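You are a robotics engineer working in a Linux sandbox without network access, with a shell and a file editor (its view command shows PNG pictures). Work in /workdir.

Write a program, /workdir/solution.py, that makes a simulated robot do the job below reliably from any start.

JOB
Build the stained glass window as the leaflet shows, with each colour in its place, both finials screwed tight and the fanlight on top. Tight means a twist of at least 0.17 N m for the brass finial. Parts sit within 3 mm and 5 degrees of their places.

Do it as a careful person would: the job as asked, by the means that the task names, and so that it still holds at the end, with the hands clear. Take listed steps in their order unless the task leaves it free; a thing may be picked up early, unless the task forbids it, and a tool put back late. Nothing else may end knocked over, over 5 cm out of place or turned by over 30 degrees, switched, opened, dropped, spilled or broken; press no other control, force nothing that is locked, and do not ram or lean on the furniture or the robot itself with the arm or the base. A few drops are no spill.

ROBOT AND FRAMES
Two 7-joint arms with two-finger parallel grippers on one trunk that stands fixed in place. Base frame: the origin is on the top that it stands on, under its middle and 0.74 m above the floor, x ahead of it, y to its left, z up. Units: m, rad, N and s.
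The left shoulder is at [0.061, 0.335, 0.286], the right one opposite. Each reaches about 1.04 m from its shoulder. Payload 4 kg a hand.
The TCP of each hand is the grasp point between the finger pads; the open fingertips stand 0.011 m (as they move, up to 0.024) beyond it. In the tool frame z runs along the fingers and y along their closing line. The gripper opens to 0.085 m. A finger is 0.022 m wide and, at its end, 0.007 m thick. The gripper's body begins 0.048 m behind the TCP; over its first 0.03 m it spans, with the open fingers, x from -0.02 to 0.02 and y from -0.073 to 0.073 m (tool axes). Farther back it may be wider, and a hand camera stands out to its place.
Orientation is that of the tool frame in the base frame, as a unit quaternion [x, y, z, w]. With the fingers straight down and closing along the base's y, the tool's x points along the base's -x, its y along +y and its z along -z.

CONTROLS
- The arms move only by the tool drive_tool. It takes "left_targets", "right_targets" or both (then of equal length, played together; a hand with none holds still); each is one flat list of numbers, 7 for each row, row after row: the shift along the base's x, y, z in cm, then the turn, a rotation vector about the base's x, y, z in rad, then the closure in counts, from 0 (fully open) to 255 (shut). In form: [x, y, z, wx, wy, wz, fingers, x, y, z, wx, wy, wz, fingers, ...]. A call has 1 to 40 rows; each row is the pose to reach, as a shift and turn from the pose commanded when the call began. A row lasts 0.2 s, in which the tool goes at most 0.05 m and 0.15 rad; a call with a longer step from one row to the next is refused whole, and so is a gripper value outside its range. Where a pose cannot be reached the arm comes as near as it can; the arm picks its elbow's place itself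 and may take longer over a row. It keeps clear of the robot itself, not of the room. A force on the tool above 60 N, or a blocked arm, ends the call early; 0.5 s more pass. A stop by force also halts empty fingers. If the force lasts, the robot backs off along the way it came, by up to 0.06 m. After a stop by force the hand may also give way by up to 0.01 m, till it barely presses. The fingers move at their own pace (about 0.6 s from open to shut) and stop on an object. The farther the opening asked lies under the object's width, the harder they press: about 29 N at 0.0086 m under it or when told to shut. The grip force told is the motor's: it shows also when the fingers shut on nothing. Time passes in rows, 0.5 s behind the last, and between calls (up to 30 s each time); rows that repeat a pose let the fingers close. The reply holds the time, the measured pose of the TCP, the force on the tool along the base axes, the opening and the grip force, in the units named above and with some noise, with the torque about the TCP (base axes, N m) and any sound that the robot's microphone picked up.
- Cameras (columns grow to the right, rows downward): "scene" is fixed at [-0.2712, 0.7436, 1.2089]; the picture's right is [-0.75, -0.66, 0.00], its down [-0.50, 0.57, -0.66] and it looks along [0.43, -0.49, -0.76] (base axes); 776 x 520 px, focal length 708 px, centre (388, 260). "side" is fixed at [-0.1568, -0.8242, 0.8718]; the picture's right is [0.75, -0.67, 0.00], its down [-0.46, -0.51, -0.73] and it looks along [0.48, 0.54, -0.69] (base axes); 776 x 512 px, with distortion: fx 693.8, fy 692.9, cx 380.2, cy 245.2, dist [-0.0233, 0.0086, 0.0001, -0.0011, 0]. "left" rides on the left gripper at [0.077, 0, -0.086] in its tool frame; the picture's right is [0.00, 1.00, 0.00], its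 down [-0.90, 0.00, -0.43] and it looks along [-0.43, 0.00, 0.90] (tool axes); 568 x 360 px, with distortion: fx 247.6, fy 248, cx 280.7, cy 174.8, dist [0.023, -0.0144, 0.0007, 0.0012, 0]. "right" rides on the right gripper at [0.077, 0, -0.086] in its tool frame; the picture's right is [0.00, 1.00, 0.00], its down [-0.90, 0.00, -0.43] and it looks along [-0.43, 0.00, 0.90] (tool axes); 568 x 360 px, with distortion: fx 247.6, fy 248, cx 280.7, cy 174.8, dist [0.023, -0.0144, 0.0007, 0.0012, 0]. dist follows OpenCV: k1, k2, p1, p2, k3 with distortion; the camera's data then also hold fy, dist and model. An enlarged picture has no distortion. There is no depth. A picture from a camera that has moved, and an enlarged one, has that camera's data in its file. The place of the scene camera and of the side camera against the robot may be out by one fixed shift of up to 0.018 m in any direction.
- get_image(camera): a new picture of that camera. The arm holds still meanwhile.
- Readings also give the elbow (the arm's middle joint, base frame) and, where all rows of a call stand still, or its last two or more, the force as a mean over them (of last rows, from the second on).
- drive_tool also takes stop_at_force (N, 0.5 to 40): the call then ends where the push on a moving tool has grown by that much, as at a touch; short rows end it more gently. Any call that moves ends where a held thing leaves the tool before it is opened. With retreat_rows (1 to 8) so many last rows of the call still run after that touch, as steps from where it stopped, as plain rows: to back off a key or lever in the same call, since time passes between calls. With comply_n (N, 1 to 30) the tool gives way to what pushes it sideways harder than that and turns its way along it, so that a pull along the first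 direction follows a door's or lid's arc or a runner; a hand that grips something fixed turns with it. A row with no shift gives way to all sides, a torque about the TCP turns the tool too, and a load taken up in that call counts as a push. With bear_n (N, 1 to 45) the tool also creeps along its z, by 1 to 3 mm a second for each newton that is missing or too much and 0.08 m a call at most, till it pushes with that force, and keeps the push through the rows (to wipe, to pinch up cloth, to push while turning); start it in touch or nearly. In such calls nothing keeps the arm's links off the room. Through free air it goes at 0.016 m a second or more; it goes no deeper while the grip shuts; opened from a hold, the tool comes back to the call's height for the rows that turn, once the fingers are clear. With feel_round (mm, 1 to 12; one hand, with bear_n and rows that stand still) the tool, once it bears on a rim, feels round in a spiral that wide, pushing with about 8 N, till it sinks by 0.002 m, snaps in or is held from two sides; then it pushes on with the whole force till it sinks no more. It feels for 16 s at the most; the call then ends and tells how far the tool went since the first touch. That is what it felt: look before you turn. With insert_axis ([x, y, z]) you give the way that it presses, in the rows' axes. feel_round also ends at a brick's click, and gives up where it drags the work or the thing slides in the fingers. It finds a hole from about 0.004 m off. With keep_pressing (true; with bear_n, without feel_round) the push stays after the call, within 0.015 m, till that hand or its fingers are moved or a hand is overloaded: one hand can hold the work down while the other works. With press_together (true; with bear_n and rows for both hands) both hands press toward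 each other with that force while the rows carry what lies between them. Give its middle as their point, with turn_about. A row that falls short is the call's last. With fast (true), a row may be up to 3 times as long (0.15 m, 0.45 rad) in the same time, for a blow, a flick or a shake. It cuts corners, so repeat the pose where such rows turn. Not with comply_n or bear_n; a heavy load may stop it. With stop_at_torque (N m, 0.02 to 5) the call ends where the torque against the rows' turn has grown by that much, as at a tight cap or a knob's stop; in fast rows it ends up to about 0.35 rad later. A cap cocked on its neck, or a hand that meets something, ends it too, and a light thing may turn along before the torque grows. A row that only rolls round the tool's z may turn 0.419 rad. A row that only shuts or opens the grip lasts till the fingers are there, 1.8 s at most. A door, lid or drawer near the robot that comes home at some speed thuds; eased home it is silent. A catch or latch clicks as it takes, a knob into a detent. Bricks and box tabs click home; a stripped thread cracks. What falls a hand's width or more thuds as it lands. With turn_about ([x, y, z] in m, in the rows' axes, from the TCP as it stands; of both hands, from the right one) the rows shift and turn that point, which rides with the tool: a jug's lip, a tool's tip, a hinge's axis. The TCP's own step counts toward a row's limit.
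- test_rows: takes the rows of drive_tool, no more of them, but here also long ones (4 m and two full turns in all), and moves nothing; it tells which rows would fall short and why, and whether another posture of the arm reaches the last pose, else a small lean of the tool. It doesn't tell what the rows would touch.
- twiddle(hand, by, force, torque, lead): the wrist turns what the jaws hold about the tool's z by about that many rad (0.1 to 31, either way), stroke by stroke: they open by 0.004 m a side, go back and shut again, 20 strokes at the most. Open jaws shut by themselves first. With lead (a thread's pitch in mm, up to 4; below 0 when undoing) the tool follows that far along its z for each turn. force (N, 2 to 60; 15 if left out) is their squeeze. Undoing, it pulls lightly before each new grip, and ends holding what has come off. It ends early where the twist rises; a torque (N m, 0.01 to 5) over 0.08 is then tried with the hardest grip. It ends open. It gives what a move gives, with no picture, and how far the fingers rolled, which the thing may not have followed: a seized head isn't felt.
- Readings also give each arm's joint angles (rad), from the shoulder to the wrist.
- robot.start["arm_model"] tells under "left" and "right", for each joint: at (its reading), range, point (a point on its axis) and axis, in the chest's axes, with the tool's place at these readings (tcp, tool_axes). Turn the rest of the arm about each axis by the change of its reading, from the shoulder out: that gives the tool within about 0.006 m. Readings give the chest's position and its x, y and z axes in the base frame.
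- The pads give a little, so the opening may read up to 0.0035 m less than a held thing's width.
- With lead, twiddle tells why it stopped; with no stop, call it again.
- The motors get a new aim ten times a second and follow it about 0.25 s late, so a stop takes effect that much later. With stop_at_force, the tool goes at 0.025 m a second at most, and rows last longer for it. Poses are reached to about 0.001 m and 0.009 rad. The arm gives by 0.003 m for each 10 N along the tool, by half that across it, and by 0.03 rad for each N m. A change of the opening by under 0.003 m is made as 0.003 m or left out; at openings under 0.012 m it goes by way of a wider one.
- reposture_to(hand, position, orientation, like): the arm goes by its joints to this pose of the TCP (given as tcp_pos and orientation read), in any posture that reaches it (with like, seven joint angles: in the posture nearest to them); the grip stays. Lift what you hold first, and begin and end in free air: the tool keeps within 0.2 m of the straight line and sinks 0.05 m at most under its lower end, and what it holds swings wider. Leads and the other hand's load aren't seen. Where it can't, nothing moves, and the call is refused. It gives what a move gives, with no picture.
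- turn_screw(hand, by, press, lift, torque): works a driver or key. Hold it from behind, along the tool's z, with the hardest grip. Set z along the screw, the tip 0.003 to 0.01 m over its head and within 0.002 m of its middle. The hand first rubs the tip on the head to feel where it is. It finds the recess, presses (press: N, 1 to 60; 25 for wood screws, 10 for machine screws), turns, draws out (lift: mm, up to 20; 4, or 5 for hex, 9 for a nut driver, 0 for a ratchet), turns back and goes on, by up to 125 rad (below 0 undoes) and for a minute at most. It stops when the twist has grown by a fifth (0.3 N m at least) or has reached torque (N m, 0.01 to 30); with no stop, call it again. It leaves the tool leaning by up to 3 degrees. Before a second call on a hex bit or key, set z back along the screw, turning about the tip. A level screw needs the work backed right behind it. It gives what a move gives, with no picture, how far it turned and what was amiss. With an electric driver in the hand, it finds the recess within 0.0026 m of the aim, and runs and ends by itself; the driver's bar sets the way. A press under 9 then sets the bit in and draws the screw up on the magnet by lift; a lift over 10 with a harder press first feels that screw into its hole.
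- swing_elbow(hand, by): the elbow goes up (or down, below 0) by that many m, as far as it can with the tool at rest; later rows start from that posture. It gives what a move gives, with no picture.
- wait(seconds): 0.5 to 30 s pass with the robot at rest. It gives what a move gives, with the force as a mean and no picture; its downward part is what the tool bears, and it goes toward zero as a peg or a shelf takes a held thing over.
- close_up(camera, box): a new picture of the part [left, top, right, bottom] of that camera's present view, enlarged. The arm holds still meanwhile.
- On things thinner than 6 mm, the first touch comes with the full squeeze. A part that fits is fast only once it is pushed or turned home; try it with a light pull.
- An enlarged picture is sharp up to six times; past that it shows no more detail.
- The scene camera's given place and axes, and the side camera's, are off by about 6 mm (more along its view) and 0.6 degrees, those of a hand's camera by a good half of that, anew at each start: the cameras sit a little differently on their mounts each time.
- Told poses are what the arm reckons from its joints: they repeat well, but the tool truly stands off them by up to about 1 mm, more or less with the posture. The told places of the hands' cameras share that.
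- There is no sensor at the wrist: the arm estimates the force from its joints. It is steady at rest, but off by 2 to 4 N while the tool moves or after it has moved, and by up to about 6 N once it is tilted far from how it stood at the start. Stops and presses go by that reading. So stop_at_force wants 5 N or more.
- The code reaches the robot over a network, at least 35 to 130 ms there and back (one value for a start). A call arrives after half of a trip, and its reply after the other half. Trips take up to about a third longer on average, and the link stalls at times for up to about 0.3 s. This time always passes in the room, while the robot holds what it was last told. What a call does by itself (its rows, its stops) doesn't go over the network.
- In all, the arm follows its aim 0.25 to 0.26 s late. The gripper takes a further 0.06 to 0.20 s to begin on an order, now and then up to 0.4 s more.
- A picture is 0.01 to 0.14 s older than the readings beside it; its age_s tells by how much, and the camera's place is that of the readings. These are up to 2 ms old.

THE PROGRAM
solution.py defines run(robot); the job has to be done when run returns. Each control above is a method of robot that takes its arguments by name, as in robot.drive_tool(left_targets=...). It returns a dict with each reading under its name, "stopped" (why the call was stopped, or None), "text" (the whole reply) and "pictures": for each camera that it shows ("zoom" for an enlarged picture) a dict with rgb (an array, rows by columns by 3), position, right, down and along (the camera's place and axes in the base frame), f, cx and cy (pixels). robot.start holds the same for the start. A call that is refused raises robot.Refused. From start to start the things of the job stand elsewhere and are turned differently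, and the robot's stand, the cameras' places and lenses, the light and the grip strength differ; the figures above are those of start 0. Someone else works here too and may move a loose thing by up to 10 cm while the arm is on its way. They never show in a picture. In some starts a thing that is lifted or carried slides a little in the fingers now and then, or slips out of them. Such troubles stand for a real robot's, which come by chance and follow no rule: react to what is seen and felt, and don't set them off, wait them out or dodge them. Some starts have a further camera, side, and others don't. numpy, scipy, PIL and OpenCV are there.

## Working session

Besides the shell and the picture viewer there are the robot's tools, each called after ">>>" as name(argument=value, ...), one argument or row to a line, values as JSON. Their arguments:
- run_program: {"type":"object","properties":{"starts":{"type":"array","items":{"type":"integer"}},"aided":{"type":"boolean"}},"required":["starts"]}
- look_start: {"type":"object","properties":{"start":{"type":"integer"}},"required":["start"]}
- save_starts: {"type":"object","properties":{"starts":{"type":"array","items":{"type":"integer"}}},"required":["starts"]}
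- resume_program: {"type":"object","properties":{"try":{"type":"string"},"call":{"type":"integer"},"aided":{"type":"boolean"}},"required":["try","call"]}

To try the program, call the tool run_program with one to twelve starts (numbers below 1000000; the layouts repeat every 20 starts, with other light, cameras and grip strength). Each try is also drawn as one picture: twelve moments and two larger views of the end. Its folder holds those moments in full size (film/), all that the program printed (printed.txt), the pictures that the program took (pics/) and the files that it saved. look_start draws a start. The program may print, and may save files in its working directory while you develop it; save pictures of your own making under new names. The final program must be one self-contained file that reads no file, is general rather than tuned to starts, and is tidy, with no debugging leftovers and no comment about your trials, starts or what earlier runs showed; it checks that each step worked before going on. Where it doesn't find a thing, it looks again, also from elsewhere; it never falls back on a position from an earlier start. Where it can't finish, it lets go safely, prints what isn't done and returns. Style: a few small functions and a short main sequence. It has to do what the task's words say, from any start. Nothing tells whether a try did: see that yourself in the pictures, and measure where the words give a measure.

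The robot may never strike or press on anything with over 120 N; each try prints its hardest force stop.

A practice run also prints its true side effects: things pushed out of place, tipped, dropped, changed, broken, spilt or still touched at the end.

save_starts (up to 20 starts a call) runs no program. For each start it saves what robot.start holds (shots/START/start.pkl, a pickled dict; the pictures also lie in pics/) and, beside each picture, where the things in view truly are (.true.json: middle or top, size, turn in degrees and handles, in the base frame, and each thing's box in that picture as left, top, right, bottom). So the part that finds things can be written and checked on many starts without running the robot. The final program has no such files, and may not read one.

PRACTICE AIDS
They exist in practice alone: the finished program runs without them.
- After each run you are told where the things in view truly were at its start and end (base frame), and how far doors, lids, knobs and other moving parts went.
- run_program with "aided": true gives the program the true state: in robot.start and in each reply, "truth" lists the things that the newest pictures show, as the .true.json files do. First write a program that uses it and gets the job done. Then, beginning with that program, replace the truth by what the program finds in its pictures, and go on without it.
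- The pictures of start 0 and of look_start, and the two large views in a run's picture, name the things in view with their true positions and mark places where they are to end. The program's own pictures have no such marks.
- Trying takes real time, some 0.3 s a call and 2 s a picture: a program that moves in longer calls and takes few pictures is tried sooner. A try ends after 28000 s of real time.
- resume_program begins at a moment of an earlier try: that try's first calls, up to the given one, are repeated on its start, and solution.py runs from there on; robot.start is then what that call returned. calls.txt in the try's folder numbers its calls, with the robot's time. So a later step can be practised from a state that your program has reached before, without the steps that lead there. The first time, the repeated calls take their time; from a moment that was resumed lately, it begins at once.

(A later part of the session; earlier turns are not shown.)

```bash
cd /workdir && cat src/6_plan.py src/7_act.py
```

```text
# ---------------------------------------------------------------- choosing a grip

# contact: where the pads meet the part, as a tool frame in the part's axes; width: the part's, between the pads
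Grip = namedtuple("Grip", "contact width")
# hand: the pose that takes the part; held: the part's pose in that hand; goal: the pose that the part is brought to
Plan = namedtuple("Plan", "arm part grip hand held goal purpose")
SLACK = 16      # by how much the fingers open wider than the part
HOVER = shift(z=-70)


def grips(width, spots, leans, across=np.eye(4)):
    """Grips at (y, z) spots of a part, leaned about the closing line, which is the x axis of across."""
    return [Grip(shift(0, *spot) @ across @ turn(x=lean * sign) @ hand_pose((0, 0, 0), yaw), width)
            for lean in leans for spot in spots for sign in {1, -1 if lean else 1} for yaw in (90, 270)]


SIDEWAYS = (90, 70, 110)
BUILDING = {"bar": grips(18, [(0, 152)], (0, 15)), "pane": grips(6, [(0, 38)], (0, 15, 30, 45)),
            "rail": grips(24, [(y, 15) for y in (0, 30, -30, 60, -60)], (0,)), "finial": grips(24, [(0, 18)], (0,)),
            "fanlight": grips(6, [(y, 68) for y in (0, 25, -25)], (0, 15))}
FALLEN = {"bar": [grip for across in (np.eye(4), turn(z=90)) for grip in grips(18, [(0, 90), (0, 65), (0, 40)], SIDEWAYS, across)],
          "pane": grips(50, [(0, 13)], SIDEWAYS, turn(z=90)), "finial": grips(24, [(0, 18)], SIDEWAYS),
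          "rail": grips(22, [(65, 11), (-65, 11)], (0, 20), turn(y=90)) + grips(22, [(65, 11), (-65, 11)], (0, 20), turn(y=-90)),
          "fanlight": [grip for a in (90, -90) for grip in grips(74, [(56, 37), (-56, 37)], (0,), turn(y=a))]}
RAISING = grips(24, [(0, 18)], (35, 45))      # from these a lying finial can be stood up


def take(part, pose, grip):
    """The hand's pose for a grip, and the part's pose in that hand; None where the fingers can't get at it."""
    contact, depth = pose @ grip.contact, 12.0
    if part.bearer is None:
        closing = contact[:3, 1]
        if abs(closing[2]) > 0.6 or contact[2, 2] > -0.5:
            return None
        contact = turned(contact, Rotation.align_vectors([closing * (1, 1, 0)], [closing])[0])
        depth = min(depth, (contact[2, 3] - 11 * abs(contact[2, 0]) - max(part.bottom, 0) - 1) / -contact[2, 2])
    back = shift(z=depth - fingertip(grip.width))
    return (contact @ back, inv(grip.contact @ back)) if depth > 1 else None


def free_spots(bench, arm):
    """Places on the bare table beside the frame."""
    return [carry(bench.frame.pose, (x, y * arm.side, 0)) for x in (130, -120) for y in (60, -30, 130)]


def release_pose(bench, arm, place, grip):
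    """The lowest pose over its place to which a pane can be brought; from there it slides down its grooves."""
    for rise in range(0, int(POST_TOP - 20 - place.local[2, 3]), 5):
        hand = place.pose @ shift(z=rise) @ grip.contact @ shift(z=12 - fingertip(grip.width))
        if bench.clear(arm, [hand_at(hand, grip.width + SLACK)], 1):
            return place.pose @ shift(z=rise)


def held_out(bench, arm, grip, kind):
    """The pose in which one hand offers a part to the other, both leaning toward their own sides."""
    giving, taking = grip.contact[:3, 2], BUILDING[kind][0].contact[:3, 2]
    rotation = Rotation.align_vectors([(0, 0, -1), (0, -arm.side, 0)], [giving + taking, giving - taking])[0]
    meeting = carry(bench.frame.pose, (150, 0, 200))
    return pose_of(meeting, rotation) @ shift(*-BUILDING[kind][0].contact[:3, 3])


def options(bench, arm, place):
    """Grips, each with the pose that the part is then brought to and what for; the most direct ones first."""
    if place.kind == "pane":
        found = [(grip, release_pose(bench, arm, place, grip), "build") for grip in BUILDING["pane"]]
        yield sorted((option for option in found if option[1] is not None), key=lambda option: option[1][2, 3])
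    else:
        yield [(grip, place.pose, "build") for grip in BUILDING[place.kind]]
    if place.kind == "finial":
        spots = [shift(*spot) for spot in free_spots(bench, arm)]
        yield [(grip, spot @ turn(z=yaw), "set down") for grip in RAISING for spot in spots for yaw in (0, 90, 180, 270)]
        yield [(grip, spot @ shift(z=12) @ turn(x=-90 * arm.side), "set down") for grip in FALLEN["finial"] for spot in spots]
    else:
        yield [(grip, held_out(bench, arm, grip, place.kind), "hand over") for grip in FALLEN[place.kind]]


def feasible(bench, plan):
    """Whether the hand has room and reach, both where it takes the part and where it brings it."""
    arm, last, width = plan.arm, plan.goal @ inv(plan.held), min(plan.grip.width + SLACK, 85)
    if not all(map(arm.may_reach, (plan.hand, plan.hand @ HOVER, last))):
        return False
    taking = [hand_at(plan.hand @ shift(z=-back), width) for back in (0, 20, 45, 70)]
    if not bench.clear(arm, taking, 1.5, plan.part) or separation(taking[0], plan.part) < 1:
        return False
    if plan.purpose != "build" and not bench.clear(arm, [hand_at(last, width), hand_at(last @ HOVER, width)], 15, plan.part):
        return False
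    bench.use(arm)
    height = max(last[2, 3], plan.hand[2, 3]) + 70
    return arm.reaches(*arm.way(arm.aim, plan.hand @ HOVER, height), plan.hand, *arm.way(plan.hand, last, height))


def plans(bench, place, parts):
    """The feasible ways of bringing one of the parts nearer to a place, the best first."""
    stages = {arm: options(bench, arm, place) for arm in bench.arms if not arm.held}
    arms = sorted(stages, key=lambda arm: -arm.side * np.mean([part.middle[1] for part in parts]))
    for _ in range(3):
        for arm in arms:
            for (grip, goal, purpose), part in itertools.product(next(stages[arm], []), parts):
                for pose in sorted(twins(part, 30), key=lambda pose: norm(gap(pose, goal)[1])):
                    taken = take(part, pose, grip)
                    if taken and feasible(bench, plan := Plan(arm, part, grip, *taken, goal, purpose)):
                        yield plan


def first_plan(bench, place, parts):
    """The best plan; a grip that has gone wrong twice is used only if there is no other."""
    fallback = None
    for plan in plans(bench, place, parts) if parts else ():
        if sum(old.grip is plan.grip and old.arm is plan.arm for old in bench.tried) < 2:
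            return plan
        fallback = fallback or plan
    if not fallback:
        raise Mishap(f"no {place} is found within reach")
    return fallback


# ---------------------------------------------------------------- handling parts

ENTRY = {"bar": SILL_TOP, "pane": POST_TOP, "rail": 205, "finial": 205, "fanlight": 202}      # where a part meets its place
ENGAGED = {"bar": 12, "pane": 15, "rail": 20, "finial": 2.5, "fanlight": 5}      # by how much it has to go on from there
NUDGES = [(0, 0), (0, 1), (0, -1), (1, 0), (-1, 0), (0, 2), (0, -2)]


def look_round(bench, plan):
    """Pictures of a part from both sides and from where the hand sets out to take it."""
    arm, hover, views = plan.arm, plan.hand @ HOVER, []
    arm.open(min(plan.grip.width + SLACK, 85))
    beside = (hover @ shift(x, y, -z) for x, y in ((0, 90), (0, -90), (60, 0), (-60, 0)) for z in (25, 80))
    beside = (pose for pose in beside if arm.may_reach(pose) and bench.clear(arm, [hand_at(pose, arm.width)], 12))
    for pose in beside:
        if len(views) < 2 and all(norm(view.told[:3, 3] - carry(pose, (77, 0, -86))) > 70 for view in views) and bench.travel(arm, pose, False):
            views.append(arm.look())
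    bench.travel(arm, hover)
    return views + [arm.look()]


def inspect(bench, place, parts):
    """Picks out a part for a place and makes sure of where and what it is; returns the plan for it."""
    plan, views = first_plan(bench, place, parts), []
    part = plan.part
    for _ in range(3):
        views += look_round(bench, plan)
        quality = identify(part, views, bench.in_sight(plan.arm))
        if quality < 0.4:
            break
        before, plan = plan, first_plan(bench, place, [part])
        way, spin = gap(before.hand, plan.hand)
        if norm(way) < 10 and norm(spin) < 0.15:
            break
    if quality < 0.55:
        raise Mishap(f"the {part} is not where it was")
    if part.colour and glass_colour(part, views, bench.loose) not in (part.colour, None):
        raise Mishap(f"the {part} is of another colour")
    return plan


def release(arm):
    """Opens the fingers and draws them back."""
    part, arm.held = arm.held, None
    if part.bearer is arm:
        part.put(part.pose, None)
    arm.open(min(arm.width + SLACK, 85))
    arm.follow(arm.aim @ HOVER)


def pick(bench, plan):
    """Grips a part and lifts it, or takes it over from the other hand."""
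    arm, part, width = plan.arm, plan.part, plan.grip.width
    arm.open(min(width + SLACK, 85))
    bench.travel(arm, plan.hand @ HOVER)
    low = hand_at(plan.hand, width).bottom < part.bottom + 2
    if arm.touch(plan.hand) and norm(gap(arm.pose, plan.hand)[0]) > 6:
        raise Mishap(f"the fingers can't get round the {part}")
    if low and arm.touch(shift(z=-8) @ plan.hand):      # feel for the ground, and leave room for the closing fingers
        arm.follow(shift(z=1 + fingertip(width) - fingertip(arm.width)) @ arm.aim)
    arm.open(0)
    if abs(arm.width - width) > 4.5:
        raise Mishap(f"the fingers missed the {part}")
    giver, off = part.bearer, carry(inv(plan.hand), arm.pose[:3, 3]) * (1, 0, 1)
    part.bearer, part.local, arm.held = arm, shift(*-off) @ plan.held, part
    if giver:
        release(giver)
        giver.park()
    else:
        arm.follow(shift(z=40) @ arm.aim)


def see_held(bench, arm, view):
    """Measures how a part sits in the hand; it may have slid down in the fingers."""
    part = arm.held
    pads = carry(inv(part.local), (0, 0, fingertip(arm.width) - 12))
    across = np.abs(part.local[1, :3])
    slack = np.r_[np.where(across > 0.7, 0.3, (0.7, 0.7, 6)), np.where(across > 0.7, 0.7 if part.kind == "pane" else 2, 0.3)]
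    poses = [shift(z=-slide) @ part.pose for slide in (0, 5, 10, 15)]
    return best_fit(part, poses, [view], bench.in_sight(arm), slack, pivot=pads, reach=4)


def set_down(bench, arm, goal):
    """Lowers the held part until it stands, and lets go."""
    bench.travel(arm, shift(z=25) @ goal @ inv(arm.held.local))
    arm.touch(shift(z=-4) @ goal @ inv(arm.held.local))
    release(arm)


def look_at_window(bench, arm, hand):
    """Takes a picture from beside the window, abreast of a pose of the hand, and measures the frame in it."""
    aside = bench.frame.pose[:3, 0] * (-100 if bench.frame.pose[0, 3] > 330 else 100)
    bench.travel(arm, shift(*aside) @ hand)
    view = arm.look()
    if fit(bench.frame, [view], bench.in_sight(arm), (1.5, 1.5, 0.2, 0.02, 0.02, 0.2), reach=4) < 0.4:
        raise Mishap("the frame is not where it was")
    return view


def leaning(bench, place, view):
    """How far the mouth of a pane's place is off, as the bars beside it lean."""
    off = np.zeros(3)
    for bar in bench.built:
        if place.kind == "pane" and bar.kind == "bar" and abs(bar.local[1, 3] - place.local[1, 3]) < PITCH:
            seen = Part("bar", bar.local, bench.frame)
            fit(seen, [view], [thing for thing in bench.in_sight(view.arm) if thing is not bar],
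                (0.1, 0.1, 0.1, 1, 1, 0.1), pivot=(0, 0, 15), reach=4)
            off += carry(seen.local - bar.local, (0, 0, 174)) * (0.5, 0.5, 0)
    return off


def lower_in(bench, arm, place, goal, nudge):
    """Measures, then feels the held part into its place; tells whether it went in."""
    def hand(x, y, z):
        return bench.frame.pose @ shift(x, place.local[1, 3] + y, z) @ inv(arm.held.local)

    entry, final = ENTRY[place.kind], (inv(bench.frame.pose) @ goal)[2, 3] - 4 * (place.kind != "pane")
    view = look_at_window(bench, arm, hand(0, 0, entry + 30))
    see_held(bench, arm, view)
    x, y, _ = leaning(bench, place, view)
    arm.follow(hand(x, y, entry + 28))
    for dx, dy in np.array(NUDGES) * nudge:
        arm.follow(hand(x + dx, y + dy, entry + 8))
        if not arm.touch(hand(x + dx, y + dy, max(final, entry - 30))) and final < entry - 30:
            arm.touch(hand(0, 0, final))
        if (inv(bench.frame.pose) @ arm.held.pose)[2, 3] < entry - ENGAGED[place.kind]:
            return True
        arm.follow(shift(z=8) @ arm.aim)
    arm.follow(hand(x, y, entry + 30))
    return False


def screw_on(arm):
    """Turns the held finial down its stud until it is tight."""
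    for _ in range(8):
        reply = arm.read(arm.robot.twiddle(hand=arm.name, by=31, force=15, torque=0.25, lead=1.0))
        arm.aim = arm.pose
        if "torque asked for" in reply["text"]:
            return True
    return False


def is_filled(bench, arm, place):
    """Whether a part is seen to sit in a place."""
    hand = hand_pose(carry(bench.frame.pose, (0, place.local[1, 3], 320 if place.kind in ("finial", "fanlight") else 260)), 90)
    view = look_at_window(bench, arm, min((hand, turned(hand, Rotation.from_euler("z", np.pi))), key=lambda pose: norm(gap(arm.aim, pose)[1])))
    seen = Part(place.kind, place.local, bench.frame)
    quality = fit(seen, [view], bench.in_sight(arm), (0.5, 0.5, 3, 1, 1, 0.3), reach=4)
    return quality > 0.4 and norm(seen.middle - place.middle) < 3


def install(bench, plan, place):
    arm = plan.arm
    if not any(lower_in(bench, arm, place, plan.goal, nudge) for nudge in (1.5, 2.2, 1.0)):
        raise Mishap(f"the {place} does not go in")
    if place.kind == "finial":
        screw_on(arm)
    bench.loose.remove(plan.part)
    bench.built.append(place)
    release(arm)
    if not is_filled(bench, arm, place):
        bench.built.remove(place)
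        raise Mishap(f"the {place} does not sit in its place")
    bench.open_places.remove(place)
    bench.tried.clear()


def advance(bench, place):
    """One pick and place toward filling a place."""
    parts = [part for part in bench.loose if str(part) == str(place)]
    plan = inspect(bench, place, [part for part in parts if part.bearer] or parts)
    bench.tried.append(plan)
    pick(bench, plan)
    if plan.purpose == "build":
        install(bench, plan, place)
    elif plan.purpose == "set down":
        set_down(bench, plan.arm, plan.goal)
    else:
        bench.travel(plan.arm, plan.goal @ inv(plan.held))


def let_go(bench):
    """Puts down whatever the hands hold, and takes them away."""
    for arm in sorted(bench.arms, key=lambda arm: bool(arm.held)):
        if arm.held and arm.width > 2:
            spot = free_spots(bench, arm)[0]
            set_down(bench, arm, shift(*spot - (*arm.held.middle[:2], arm.held.bottom)) @ arm.held.pose)
        arm.held = None
        arm.open(max(arm.width, 40))
        arm.park()
        arm.open(85)


def build(robot):
    bench, mishaps = Bench(robot), 0
    stale = True
    while bench.open_places and mishaps < 12:
        try:
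            if stale:
                let_go(bench)
                survey(bench, 40 * bool(mishaps) + mishaps)
                stale = False
            advance(bench, bench.open_places[0])
        except (Mishap, robot.Refused) as mishap:
            print(mishap)
            stale, mishaps = True, mishaps + 1
    let_go(bench)
    print("Not done: " + ", ".join(map(str, bench.open_places)) if bench.open_places else "The window is built.")
```

```bash
cd /workdir && cat exp/hooks.py exp/top.py exp/full.py exp/surv.py; cat mk pr py; cat see.py dev.py; ls runs | tail -30; df -h . | tail -1
```

```text
# ======================= dev hooks =======================
import pickle, time, traceback
np.set_printoptions(precision=2, suppress=True, linewidth=200)
LOG, STATE = [], dict(tag="", truth=None, time=0, calls=0, bench=None, seen={})
def six(T): return np.r_[T[:3,3], Rotation.from_matrix(T[:3,:3]).as_rotvec(degrees=True)]
def say(*a): print("#%d t=%.0f" % (STATE["calls"], STATE["time"]), *a)
class Spy:
    def __init__(s, robot): s._r = robot; s.start = robot.start; s.Refused = robot.Refused
    def __getattr__(s, name):
        f = getattr(s._r, name)
        def call(**kw):
            STATE["calls"] += 1
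            try: r = f(**kw)
            except s.Refused as e:
                say("   REFUSED", name, str(e)[:200]); raise
            if "time" in r: STATE["time"] = r["time"]
            if r.get("truth"): STATE["truth"] = r["truth"]
            if name != "test_rows":
                extra = [l for l in r["text"].split("\n") if l.startswith("heard") or "out of reach" in l]
                if name == "twiddle": extra = [r["text"].split("\n")[0], r[kw["hand"] + "_tcp_pos"].__repr__()]
                if r.get("stopped") or extra: say("   ", name, (r.get("stopped") or "")[:70], [e[:260] for e in extra])
            elif "every row is in reach" not in r["text"]: say("    unreachable:", r["text"][:110].replace("\n", " "))
            return r
        return call
def scene(b): return [(p.kind, p.pose, p.colour, getattr(p.bearer, "name", None) or getattr(p.bearer, "kind", None), p.local) for p in [b.frame, b.leaflet, *b.built, *b.loose] if p] if b else []
OUT = open("log.pks", "wb")
def flush():
    if LOG and LOG[-1]: pickle.dump(LOG[-1], OUT); OUT.flush(); LOG[-1] = None
_view_init = View.__init__
def _logged(self, picture, arm):
    _view_init(self, picture, arm); self.index = len(LOG)
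    flush()
    LOG.append(dict(tag=STATE["tag"], hand=arm.name, pose=arm.pose, width=arm.width, pic=picture, error=arm.camera_error, truth=STATE["truth"], call=STATE["calls"], time=STATE["time"], before=scene(STATE["bench"])))
View.__init__ = _logged
_bench_init = Bench.__init__
def _bi(self, robot): _bench_init(self, robot); STATE["bench"] = self
Bench.__init__ = _bi
def wrap(name, before=None, after=None, tag=False):
    f = globals()[name]
    def g(*a, **k):
        old = STATE["tag"]
        if tag: STATE["tag"] = name
        memo = before(*a, **k) if before else None
        try: r = f(*a, **k)
        finally:
            STATE["tag"] = old
            if tag and LOG and LOG[-1]: LOG[-1].setdefault("after", scene(STATE["bench"]))
        if after: after(r, memo, *a, **k)
        return r
    globals()[name] = g
def true_off(part):
    c = [(norm(np.array(t["centre"]) * 1000 - part.middle), t) for t in STATE["truth"] or [] if part.kind in t["name"]]
    if not c: return ""
    d, t = min(c, key=lambda e: e[0])
    return "true-est %s tilt %s" % (np.array(t["centre"]) * 1000 - part.middle, t.get("tilt")) if d < 40 else "no truth near"
QUAL = []
wrap("fit", after=lambda r, m, part, *a, **k: QUAL.append(round(float(r), 2)))
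wrap("identify", after=lambda r, m, *a: STATE.update(identify=round(float(r), 2)))
wrap("sweep", tag=True); wrap("calibrate", tag=True, after=lambda r, m, arm, frame, v: say("calibrated", arm.name, round(r, 2), six(arm.camera_error), six(frame.pose)))
def _surveyed(r, m, b, stray):
    say("survey: frame", six(b.frame.pose)[[0, 1, 5]], "leaflet", six(b.leaflet.pose)[[0, 1, 5]], len(b.loose), "loose of", len(b.open_places), "pic", len(LOG) - 1)
    for p in b.loose:
        if p.kind not in ("pane", "bar") or p.pose[2, 2] < .99 or getattr(p, "quality", 1) < .6: say("    ", p, p.middle.round(), "up", p.pose[:3, 2], round(getattr(p, "quality", 0), 2), true_off(p))
wrap("survey", after=_surveyed, tag=True)
wrap("advance", before=lambda b, place: say("==== place", place, place.local[1:3, 3]))
wrap("look_round", tag=True)
def _ident(r, m, part, views, others):
    if STATE["tag"] == "inspect":
        say("inspected", part, "q", round(r, 2), "moved", (part.middle - m[0]).round(1), "turned", round(angle(m[1][:3, 2], part.pose[:3, 2])), round(angle(m[1][:3, 0], part.pose[:3, 0])), "up", part.pose[:3, 2], true_off(part), "pics", views[0].index, views[-1].index)
        LOG[-1]["after"] = scene(STATE["bench"])
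wrap("identify", before=lambda p, *a: (p.middle, p.pose), after=_ident)
wrap("inspect", tag=True)
wrap("pick", tag=True, before=lambda b, p: say("pick", p.arm.name, p.part, p.part.middle.round(), p.purpose, "approach", p.hand[:3, 2], "cam", p.hand[:3, 0], "goal", p.goal[:3, 3].round()), after=lambda r, m, b, p: say("picked w=%.1f" % p.arm.width))
wrap("look_at_window", before=lambda b, arm, hand: b.frame.pose, after=lambda r, m, b, arm, hand: say("   frame q", QUAL[-1], "moved", six(inv(m) @ b.frame.pose)[[0, 1, 2, 5]], "pic", r.index))
wrap("see_held", before=lambda b, arm, v: arm.held.local, after=lambda r, m, b, arm, v: say("   held q", round(r, 2), "moved", six(inv(m) @ arm.held.local), true_off(arm.held)))
wrap("leaning", after=lambda r, m, b, place, v: place.kind == "pane" and say("   lean", r[:2]))
wrap("lower_in", tag=True, after=lambda r, m, b, arm, place, *a: say("   in" if r else "   NOT IN", (inv(place.pose) @ arm.held.pose)[:3, 3]))
wrap("is_filled", tag=True, after=lambda r, m, b, arm, place: say("   filled" if r else "   NOT FILLED", "q", QUAL[-1], true_off(place)))
wrap("set_down", tag=True)
def dump():
    flush(); print("peak MB", __import__("resource").getrusage(0).ru_maxrss // 1024, "cpu", round(time.process_time())); print("\n" * 3000)
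class Enough(BaseException): pass
def _limit(b):
    STATE["n"] = STATE.get("n", 0) + 1
    if STATE["n"] > LIMIT: raise Enough
wrap("let_go", before=_limit)
def run(robot):
    t = time.time()
    try: build(Spy(robot))
    except Enough: print("ENOUGH")
    except Exception: traceback.print_exc(file=__import__("sys").stdout)
    finally: print("real", round(time.time() - t)); dump()
LIMIT = 3
LIMIT = 4
_adv = advance
def advance(bench, place):
    if place.kind == "pane":
        bench.open_places[:] = [p for p in bench.open_places if p.kind != "pane"]
        bench.fixtures += [p for p in bench.loose if p.kind == "pane"]
        bench.loose[:] = [p for p in bench.loose if p.kind != "pane"]
        return
    _adv(bench, place)
LIMIT = 5
def run(robot):
    try:
        b = Bench(Spy(robot)); let_go(b)
        views = [view for arm in b.arms for view in sweep(arm, 0)]
        find_frame(b, views)
    except Exception: traceback.print_exc(file=__import__("sys").stdout)
    finally: dump()
#!/bin/bash
cd /workdir; cat src/*.py exp/hooks.py exp/$1.py > solution.py; python3 -m py_compile solution.py
#!/bin/bash
# pr RUN [grep -v pattern]
for d in /workdir/runs/$1*; do echo "--- $d"; grep -v '^$' $d/printed.txt | grep -v "${2:-^$}" | cut -c1-${W:-200}; done
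#!/bin/bash
cd /workdir; rm -f tmp/a.png; OMP_NUM_THREADS=1 OPENBLAS_NUM_THREADS=1 PYTHONPATH=/workdir:$PYTHONPATH exec python3 "$@"
# see.py RUN idx... [k=2] [cols=2] [kind=rail]
import sys
from dev import *
opt=dict(a.split('=') for a in sys.argv[2:] if '=' in a)
V,A=runviews(sys.argv[1]); ims=[]
for a in sys.argv[2:]:
    if '=' in a: continue
    v=V[int(a)]; w=next((u for u in V[int(a):] if 'after' in u.entry),v)
    P=scene_of(w if opt.get('when','after')=='after' else v,opt.get('when','after'))
    P=[p for p in P if p.kind!='leaflet']
    crop=None
    if 'kind' in opt:
        c=[p for p in P if p.kind==opt['kind']]; crop=min(c,key=lambda p:norm(p.middle-v.tool[:3,3]))
    ims.append(overlay(v,P if opt.get('draw','1')=='1' else [],k=float(opt.get('k',1.5)),crop=crop,text=f'{a} {v.tag} {v.arm.name}'))
sheet(ims,int(opt.get('cols',2)))
# offline helpers
import pickle,glob,numpy as np,cv2,types
np.set_printoptions(precision=2,suppress=True,linewidth=200)
src=''.join(open(f).read() for f in sorted(glob.glob('/workdir/src/*.py')))
exec(compile(src,'sol','exec'))
class FakeArm:
    def __init__(s,name): s.name=name; s.camera_error=np.eye(4)
def oldviews(run,arms=None):
    arms=arms or {n:FakeArm(n) for n in('left','right')}; V=[]
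    for e in pickle.load(open(f'/workdir/runs/{run}/log.pkl','rb')):
        if e.get('hand') not in arms or 'pic' not in e: V.append(None); continue
        a=arms[e['hand']]
        if 'pose' in e: a.pose=e['pose']; a.width=e['width']
        else: a.pose=pose_of(e['p']*1000,Rotation.from_matrix(e['R'])); a.width=e['w']*1000
        v=View(e['pic'],a); v.tag=e['tag']; v.entry=e; v.tool=a.pose; V.append(v)
    return V,arms
def overlay(v,parts,others=None,k=2,crop=None,mask=True,text=''):
    im=(255*(np.clip(v.rgb[:,:,::-1],0,255)/255.)**0.7).astype(np.uint8)
    im=cv2.resize(im,None,fx=k,fy=k,interpolation=cv2.INTER_CUBIC)
    if mask:
        cs,_=cv2.findContours(cv2.resize(v.masked,None,fx=k,fy=k,interpolation=cv2.INTER_NEAREST),cv2.RETR_LIST,cv2.CHAIN_APPROX_SIMPLE); cv2.drawContours(im,cs,-1,(255,128,0),1)
    for p in parts:
        off,pts,_,sc=misfits(v,p,v.hidden(p,parts if others is None else others),1.5)
        if not len(pts): continue
        for (x,y),o,s in zip(v.project(pts)[0],off,sc):
            cv2.circle(im,(int(((x+.5)*k-.5)*8),int(((y+.5)*k-.5)*8)),8,(0,255,0) if abs(o)<.5+.7/s else (255,0,255),-1,cv2.LINE_AA,3)
    if crop is not None:
        c=(v.project(carry(crop.pose,crop.shape.corners))[0]+.5)*k; lo=np.maximum(c.min(0)-20,0).astype(int); hi=np.maximum(c.max(0)+20,lo+5).astype(int)
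        im=im[lo[1]:hi[1],lo[0]:hi[0]].copy()
    if text and im.size: cv2.putText(im,text,(4,14),0,.5,(0,255,255),1)
    return im
def sheet(ims,cols,out='/workdir/tmp/a.png',size=None):
    ims=[i for i in ims if i.size]
    if size: ims=[cv2.resize(i,None,fx=min(size[0]/i.shape[1],size[1]/i.shape[0]),fy=min(size[0]/i.shape[1],size[1]/i.shape[0]),interpolation=cv2.INTER_AREA) for i in ims]
    H=max(i.shape[0] for i in ims);W=max(i.shape[1] for i in ims)
    M=np.zeros(((len(ims)+cols-1)//cols*H,cols*W,3),np.uint8)
    for n,i in enumerate(ims): M[n//cols*H:n//cols*H+i.shape[0],n%cols*W:n%cols*W+i.shape[1]]=i
    cv2.imwrite(out,M)
def six(T): return np.r_[T[:3,3],Rotation.from_matrix(T[:3,:3]).as_rotvec(degrees=True)]
def load(run):
    V,A=oldviews(run); P,E=pickle.load(open(f'/workdir/runs/{run}/found.pkl','rb'))
    for n in A: A[n].camera_error=E[n]
    return [v for v in V if v],A,[Part(k,p) for k,p in P]
def readlog(run):
    f=open(sorted(glob.glob(f'/workdir/runs/{run}/log.pk?')+glob.glob(f'/workdir/runs/{run}_*/log.pk?'))[0],'rb'); L=[]
    if f.name.endswith('pkl'): return pickle.load(f)
    while True:
        try: L.append(pickle.load(f))
        except Exception: return L
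def runviews(run):
    L=readlog(run); V=[]; arms={n:FakeArm(n) for n in('left','right')}
    for e in L:
        a=arms[e['hand']]; a.pose=e['pose']; a.width=e['width']; a.camera_error=e['error']
        v=View(e['pic'],a); v.tag=e['tag']; v.entry=e; v.tool=a.pose; v.index=len(V); V.append(v)
    return V,arms
def scene_of(v,key='after'):
    s=v.entry.get(key) or v.entry['before']
    return [Part(k,p,None,c) for k,p,c,b,l in s]
def load2(run):
    V,A=runviews(run); P,E=pickle.load(open(glob.glob(f'/workdir/runs/{run}*')[0]+'/found.pkl','rb'))
    for n in A: A[n].camera_error=E[n]
    return V,A,[Part(k,p) for k,p in P]
012_start2
012_start7
013_start10
013_start13
013_start16
013_start19
013_start2
013_start7
014_start13
014_start19
014_start2
015_start1
016_start0
016_start11
016_start12
016_start14
016_start15
016_start17
016_start3
016_start4
016_start5
016_start6
016_start8
016_start9
017_start1
017_start2
017_start4
017_start5
017_start7
017_start8
/dev/vda        252G  3.9G   78G   5% /
```

View /workdir/start0/pics/000_scene.png

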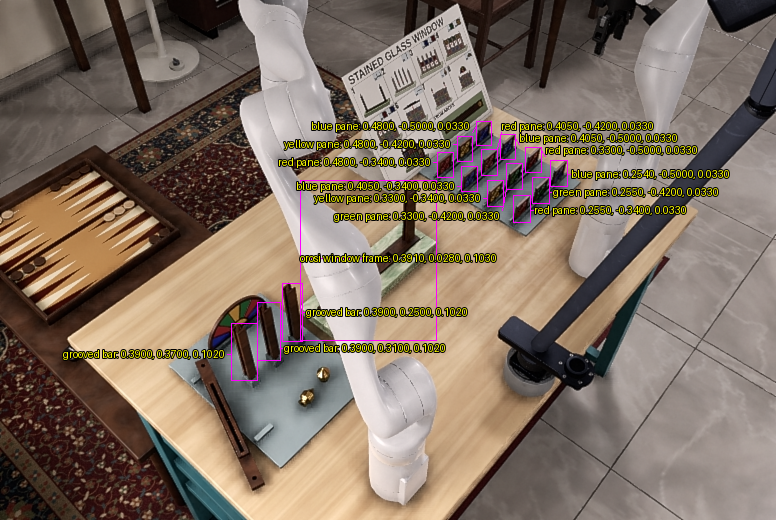

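```bash
cd /workdir && for s in 1 2 5; do W=190 ./pr 017_start$s | awk '/place rail/{f=1} f||/^---/' | head -48; done
```

```text
--- /workdir/runs/017_start1
#183 t=260 ==== place rail [  0. 180.]
no rail is found within reach
#247 t=326 survey: frame [379.79 -29.48   0.05] leaflet [ 529.93 -458.35   -0.02] 4 loose of 4 pic 60
#247 t=326      fanlight [495. 261.  52.] up [0. 0. 1.] 0.88 
#247 t=326      finial [208. -16.  12.] up [-0.16 -0.98 -0.08] 0.85 
#247 t=326      finial [243. 329.  18.] up [ 0.99 -0.11  0.07] 0.63 
#247 t=326      rail [463. 435.  14.] up [ 0.08  0.99 -0.08] 0.92 
#247 t=326 ==== place rail [  0. 180.]
#259 t=350 inspected rail q 0.89 moved [-0.7  0.3 -0.3] turned 11 11 up [0.08 0.99 0.12]  pics 61 63
#260 t=350 pick left rail [462. 436.  13.] hand over approach [-0.  0. -1.] cam [-1.    0.08  0.  ] goal [530. -19. 190.]
#264 t=356     drive_tool stopped in row 2 (left hand): the force on the tool changed by as much []
#265 t=357     drive_tool stopped in row 1 (left hand): the force on the tool changed by as much []
#268 t=360 picked w=23.9
#272 t=367 ==== place rail [  0. 180.]
#283 t=377 inspected rail q 0.88 moved [-1.8 -0.5 -1.6] turned 2 178 up [ 0.01 -0.72  0.69]  pics 64 66
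#284 t=377 pick right rail [529. -29. 193.] build approach [-0.01  0.72 -0.69] cam [ 1.    0.   -0.01] goal [380. -30. 180.]
#294 t=394 picked w=24.3
#297 t=398    frame q 0.76 moved [-0.94 -0.56  0.01 -0.01] pic 67
#297 t=398    held q 0.89 moved [ 0.16  0.36 -1.51  1.78 -0.    0.7 ] 
#300 t=402     drive_tool stopped in row 1 (right hand): the force on the tool changed by as muc []
#300 t=402    in [1.09 0.22 0.77]
#305 t=406    frame q 0.83 moved [ 0.07 -0.69 -0.01  0.01] pic 68
#305 t=406    NOT FILLED q 0.93 
the rail does not sit in its place
#369 t=483 survey: frame [379.04 -29.41   0.1 ] leaflet [ 529.93 -458.35   -0.02] 3 loose of 4 pic 86
#369 t=483      fanlight [495. 260.  52.] up [ 0. -0.  1.] 0.88 
#369 t=483      finial [208. -16.  11.] up [-0.14 -0.99 -0.08] 0.85 
#369 t=483      finial [243. 329.  18.] up [ 0.99 -0.17  0.01] 0.63 
#369 t=483 ==== place rail [  0. 180.]
no rail is found within reach
#431 t=556 survey: frame [378.82 -29.61   0.11] leaflet [ 529.93 -458.35   -0.02] 3 loose of 4 pic 104
#431 t=556      fanlight [495. 261.  51.] up [ 0. -0.  1.] 0.88 
#431 t=556      finial [208. -16.  12.] up [-0.14 -0.99 -0.05] 0.85 
#431 t=556      finial [243. 329.  18.] up [ 0.98 -0.15  0.13] 0.63 
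#431 t=556 ==== place rail [  0. 180.]
no rail is found within reach
#493 t=630 survey: frame [378.84 -29.53   0.07] leaflet [ 529.93 -458.35   -0.02] 3 loose of 4 pic 122
#493 t=630      fanlight [495. 261.  52.] up [0.01 0.   1.  ] 0.88 
#493 t=630      finial [208. -16.  12.] up [-0.15 -0.99 -0.07] 0.85 
#493 t=630      finial [243. 328.  15.] up [ 0.95 -0.1   0.29] 0.63 
#493 t=630 ==== place rail [  0. 180.]
no rail is found within reach
#555 t=698 survey: frame [378.85 -29.58   0.03] leaflet [ 529.93 -458.35   -0.02] 3 loose of 4 pic 140
#555 t=698      fanlight [495. 261.  51.] up [ 0. -0.  1.] 0.88 
#555 t=698      finial [208. -16.  12.] up [-0.15 -0.99 -0.05] 0.85 
#555 t=698      finial [243. 329.  18.] up [ 0.99 -0.16  0.07] 0.63 
#555 t=698 ==== place rail [  0. 180.]
--- /workdir/runs/017_start2
#183 t=263 ==== place rail [  0. 180.]
#195 t=274 inspected rail q 0.78 moved [-0.2  7.6 -2.9] turned 12 12 up [-0.21  0.03  0.98]  pics 43 45
#196 t=274 pick left rail [446. 409.  17.] build approach [-0.   -0.02 -1.  ] cam [-0.05 -1.    0.02] goal [394.  30. 180.]
#200 t=280     drive_tool stopped in row 2 (left hand): the force on the tool changed by as much []
the fingers can't get round the rail
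#264 t=352 survey: frame [393.14  28.88  -2.77] leaflet [ 529.82 -417.94    0.1 ] 4 loose of 4 pic 63
#264 t=352      fanlight [495. 311.  52.] up [0. 0. 1.] 0.85 
#264 t=352      finial [286.  36.  11.] up [ 0.53  0.85 -0.04] 0.77 
#264 t=352      rail [446. 401.  20.] up [ 0.01 -0.    1.  ] 0.68 
#264 t=352      finial [250. 365.  18.] up [-0.21 -0.01  0.98] 0.81 
#264 t=352 ==== place rail [  0. 180.]
#276 t=368 inspected rail q 0.88 moved [ 0.4 -0.4  0.5] turned 0 0 up [ 0.01 -0.01  1.  ]  pics 64 66
#277 t=368 pick left rail [447. 400.  20.] build approach [ 0.    0.01 -1.  ] cam [-0.06 -1.   -0.01] goal [393.  29. 180.]
#283 t=376 picked w=23.9
#287 t=382    frame q 0.79 moved [ 0.52 -1.25  0.    0.1 ] pic 67
#287 t=382    held q 0.95 moved [ 0.14 -0.23 -2.14 -0.95 -0.01 -0.01] 
#290 t=387     drive_tool stopped in row 1 (left hand): the force on the tool changed by as much []
#293 t=391     drive_tool stopped in row 1 (left hand): the force on the tool changed by as much []
#293 t=391    in [-0.14  0.72  0.33]
#298 t=395    frame q 0.93 moved [-0.05  0.11 -0.01  0.08] pic 68
#298 t=395    NOT FILLED q 0.94 
the rail does not sit in its place
#362 t=471 survey: frame [393.11  28.75  -2.68] leaflet [ 529.82 -417.94    0.1 ] 3 loose of 4 pic 86
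#362 t=471      fanlight [495. 311.  51.] up [ 0. -0.  1.] 0.85 
#362 t=471      finial [286.  35.  12.] up [0.57 0.82 0.01] 0.77 
#362 t=471      finial [251. 366.  19.] up [ 0.07 -0.1   0.99] 0.81 
#362 t=471 ==== place rail [  0. 180.]
no rail is found within reach
#424 t=548 survey: frame [393.15  29.01  -2.76] leaflet [ 529.82 -417.94    0.1 ] 3 loose of 4 pic 104
#424 t=548      fanlight [495. 311.  51.] up [0.01 0.   1.  ] 0.85 
#424 t=548      finial [286.  36.  11.] up [ 0.55  0.83 -0.09] 0.77 
#424 t=548      finial [250. 365.  17.] up [-0.89  0.43 -0.16] 0.81 
#424 t=548 ==== place rail [  0. 180.]
no rail is found within reach
#486 t=626 survey: frame [393.06  28.88  -2.74] leaflet [ 529.82 -417.94    0.1 ] 3 loose of 4 pic 122
#486 t=626      fanlight [495. 311.  51.] up [ 0.01 -0.    1.  ] 0.85 
#486 t=626      finial [285.  36.  12.] up [ 0.55  0.83 -0.03] 0.77 
#486 t=626      finial [249. 363.  20.] up [-0.74  0.65 -0.17] 0.81 
#486 t=626 ==== place rail [  0. 180.]
no rail is found within reach
#548 t=698 survey: frame [393.78  28.87  -2.75] leaflet [ 529.82 -417.94    0.1 ] 3 loose of 4 pic 140
#548 t=698      fanlight [496. 311.  51.] up [0. 0. 1.] 0.85 
#548 t=698      finial [286.  36.  11.] up [ 0.54  0.84 -0.1 ] 0.77 
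#548 t=698      finial [251. 364.  20.] up [-0.86  0.49 -0.17] 0.81 
#548 t=698 ==== place rail [  0. 180.]
no rail is found within reach
#610 t=777 survey: frame [393.33  28.72  -2.63] leaflet [ 529.82 -417.94    0.1 ] 3 loose of 4 pic 158
--- /workdir/runs/017_start5
#183 t=249 ==== place rail [  0. 180.]
#184 t=249     unreachable: left hand would fall short: row 5, 16, 17 (row 5: joint 6, 7 at its end (1 is at the shoulder); short by 0.003
#195 t=256 inspected rail q 0.93 moved [ 0.4 -0.1 -0. ] turned 1 179 up [ 0. -0.  1.]  pics 43 45
#207 t=266 inspected rail q 0.95 moved [-0.4 -0.  -0.1] turned 1 1 up [ 0.   -0.02  1.  ]  pics 43 48
#208 t=266     unreachable: left hand would fall short: row 9, 10, 11, 12 (row 9: joint 6, 7 at its end (1 is at the shoulder); short by 0
#209 t=266     unreachable: left hand would fall short: row 9, 10, 11 (row 9: joint 6, 7 at its end (1 is at the shoulder); short by 0.046
#221 t=279 inspected rail q 0.95 moved [-0.  -0.  -0.4] turned 0 0 up [-0.   -0.02  1.  ]  pics 43 51
#222 t=279 pick left rail [380. 430.  28.] build approach [ 0. -0. -1.] cam [-1.  0. -0.] goal [379.  21. 180.]
#229 t=293 picked w=24.1
#230 t=293     unreachable: left hand would fall short: row 5, 6, 7, 8 (row 5: joint 6, 7 at its end (1 is at the shoulder); short by 0.02
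#231 t=293     unreachable: left hand would fall short: row 5, 6, 7, 8 (row 5: joint 6, 7 at its end (1 is at the shoulder); short by 0.03
#232 t=293     unreachable: left hand would fall short: row 5, 6, 7, 8 (row 5: joint 6, 7 at its end (1 is at the shoulder); short by 0.03
#233 t=293     unreachable: left hand would fall short: row 6, 7, 8, 9 (row 6: joint 6, 7 at its end (1 is at the shoulder); short by 0.03
#234 t=293     unreachable: left hand would fall short: row 6, 7, 8, 9 (row 6: joint 6, 7 at its end (1 is at the shoulder); short by 0.03
#235 t=293     unreachable: left hand would fall short: row 6, 7, 8, 9 (row 6: joint 6, 7 at its end (1 is at the shoulder); short by 0.03
#236 t=293     unreachable: left hand would fall short: row 6, 7, 8, 9 (row 6: joint 6, 7 at its end (1 is at the shoulder); short by 0.03
the left arm has no clear way
the left arm has no clear way
the left arm has no clear way
the left arm has no clear way
the left arm has no clear way
the left arm has no clear way
the left arm has no clear way
the left arm has no clear way
the left arm has no clear way
the left arm has no clear way
the left arm has no clear way
the left arm has no clear way
real 661
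peak MB 250 cpu 133
Traceback (most recent call last):
  File "solution.py", line 1188, in run
    try: build(Spy(robot))
         ~~~~~^^^^^^^^^^^^
  File "solution.py", line 1093, in build
    let_go(bench)
    ~~~~~~^^^^^^^
  File "solution.py", line 1073, in let_go
    set_down(bench, arm, shift(*spot - (*arm.held.middle[:2], arm.held.bottom)) @ arm.held.pose)
    ~~~~~~~~^^^^^^^^^^^^^^^^^^^^^^^^^^^^^^^^^^^^^^^^^^^^^^^^^^^^^^^^^^^^^^^^^^^^^^^^^^^^^^^^^^^^
  File "solution.py", line 1139, in g
    try: r = f(*a, **k)
             ~^^^^^^^^^
  File "solution.py", line 971, in set_down
    bench.travel(arm, shift(z=25) @ goal @ inv(arm.held.local))
    ~~~~~~~~~~~~^^^^^^^^^^^^^^^^^^^^^^^^^^^^^^^^^^^^^^^^^^^^^^^
  File "solution.py", line 714, in travel
```

```bash
cd /workdir && W=170 ./pr 017_start1 | head -14; for s in 4 7; do W=170 ./pr 017_start$s | awk '/place rail/{f=1} f||/^---/' | grep -v "drive_tool stopped" | head -22; done
```

```text
--- /workdir/runs/017_start1
#79 t=111 calibrated left 0.87 [-0.7   5.65  3.79 -0.02 -0.    0.18] [379.68 -29.33   0.14   0.02  -0.01  -0.06]
#92 t=138 calibrated right 0.84 [-3.19  1.77 -0.48 -0.12  0.17  0.32] [380.05 -29.83   0.15   0.02  -0.02  -0.01]
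#92 t=138 survey: frame [380.05 -29.83  -0.01] leaflet [ 529.93 -458.35   -0.02] 18 loose of 19 pic 27
#92 t=138      fanlight [495. 261.  52.] up [-0. -0.  1.] 0.88 
#92 t=138      finial [208. -17.  11.] up [-0.16 -0.98 -0.07] 0.85 
#92 t=138      finial [243. 325.  17.] up [ 0.99 -0.13  0.11] 0.63 
#92 t=138      yellow pane [ 479. -470.   32.] up [0. 0. 1.] 0.58 true-est [0.86 0.06 0.66] tilt 90
#92 t=138 ==== place bar [-60.5   6. ]
#103 t=178 inspected bar q 0.92 moved [ 0.  -0.3  0.7] turned 0 2 up [ 0. -0.  1.] true-est [-0.1  -0.58 -0.6 ] tilt 0 pics 28 30
#104 t=178 pick left bar [390. 201. 103.] build approach [ 0.  0. -1.] cam [-0.01 -1.   -0.  ] goal [380. -90.   6.]
#110 t=185 picked w=17.9
#115 t=191    frame q 0.73 moved [ 0.12  0.45 -0.02  0.02] pic 31
#115 t=191    held q 0.84 moved [-0.35 -0.41 -1.68 -0.31  0.07  0.01] true-est [ 0.53 -0.88  0.49] tilt 0
--- /workdir/runs/017_start4
#183 t=251 ==== place rail [  0. 180.]
#194 t=258 inspected rail q 0.94 moved [0.1 0.8 2.1] turned 0 0 up [ 0.   -0.02  1.  ]  pics 43 45
#195 t=258 pick left rail [381. 431.  28.] build approach [-0.  0. -1.] cam [ 1. -0. -0.] goal [392.  24. 180.]
#201 t=266 picked w=24.0
#205 t=271    frame q 0.91 moved [-0.31 -0.83  0.02  0.12] pic 46
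#205 t=271    held q 0.93 moved [ 1.44 -0.49 -1.51 -2.39 -0.1   0.7 ] 
#228 t=296    NOT IN [-0.2  -0.51 55.42]
#231 t=297    frame q 0.86 moved [-0.2  -0.05  0.01  0.05] pic 47
#231 t=297    held q 0.94 moved [ 0.1  -0.87  1.75 -4.04 -0.02 -0.53] 
#254 t=321    NOT IN [ 0.04  1.13 55.21]
#257 t=322    frame q 0.93 moved [-0.11  0.88 -0.02 -0.1 ] pic 48
#257 t=322    held q 0.94 moved [ 0.06 -0.25  1.57 -1.04 -0.   -0.07] 
#269 t=336    in [ 0.62 -0.37  1.82]
#274 t=339    frame q 0.88 moved [-0.31 -0.31  0.    0.01] pic 49
#274 t=339    NOT FILLED q 0.91 
the rail does not sit in its place
#338 t=406 survey: frame [390.68  25.68   1.02] leaflet [ 527.96 -404.74    1.09] 3 loose of 4 pic 67
#338 t=406      fanlight [496. 310.  51.] up [ 0.01 -0.    1.  ] 0.91 
#338 t=406      finial [268.  24.  12.] up [-0.76 -0.64 -0.1 ] 0.88 
#338 t=406      finial [316. 349.  19.] up [-0.21  0.96 -0.16] 0.81 
#338 t=406 ==== place rail [  0. 180.]
--- /workdir/runs/017_start7
#183 t=252 ==== place rail [  0. 180.]
#194 t=259 inspected rail q 0.81 moved [-0.1 -1.5 -2.8] turned 7 6 up [-0.55 -0.    0.83]  pics 43 45
#195 t=259 pick left rail [347. 349.  21.] build approach [ 0.    0.03 -1.  ] cam [-0.06 -1.   -0.03] goal [279.  21. 180.]
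#201 t=268 picked w=24.5
#204 t=270    frame q 0.8 moved [ 0.13  0.09 -0.02  0.02] pic 46
#204 t=270    held q 0.8 moved [-1.15 -0.36  1.2  -0.92  0.09 -0.33] 
#227 t=293    NOT IN [ 0.13  0.38 55.98]
#230 t=295    frame q 0.78 moved [-0.12 -0.27 -0.02 -0.02] pic 47
#230 t=295    held q 0.79 moved [ 0.06 -0.74 -0.37 -2.29  0.    0.11] 
#253 t=318    NOT IN [-0.6   0.17 54.85]
#256 t=320    frame q 0.78 moved [-0.12  0.51 -0.01  0.  ] pic 48
#256 t=320    held q 0.79 moved [-0.11 -0.67  2.93 -1.66  0.02  0.03] 
#279 t=343    NOT IN [-0.03  0.5  55.08]
the rail does not go in
#349 t=418 survey: frame [280.21  20.63   0.17] leaflet [ 439.95 -419.03    1.12] 4 loose of 4 pic 66
#349 t=418      rail [410.  84.  16.] up [ 0.01 -0.03  1.  ] 0.86 
#349 t=418      fanlight [394. 311.  52.] up [0. 0. 1.] 0.88 
#349 t=418      finial [222. 262.  19.] up [-0.99  0.09 -0.06] 0.85 
#349 t=418      finial [219. 369.  20.] up [ 0.81 -0.57  0.1 ] 0.82 
#349 t=418 ==== place rail [  0. 180.]
#360 t=432 inspected rail q 0.84 moved [-1.3  0.3 -1.9] turned 9 9 up [-0.14 -0.04  0.99]  pics 67 69
```

```bash
cd /workdir && ./py see.py 017_start4 46 47 48 49 k=1.5 cols=2 && echo ok
```

```text
ok
```

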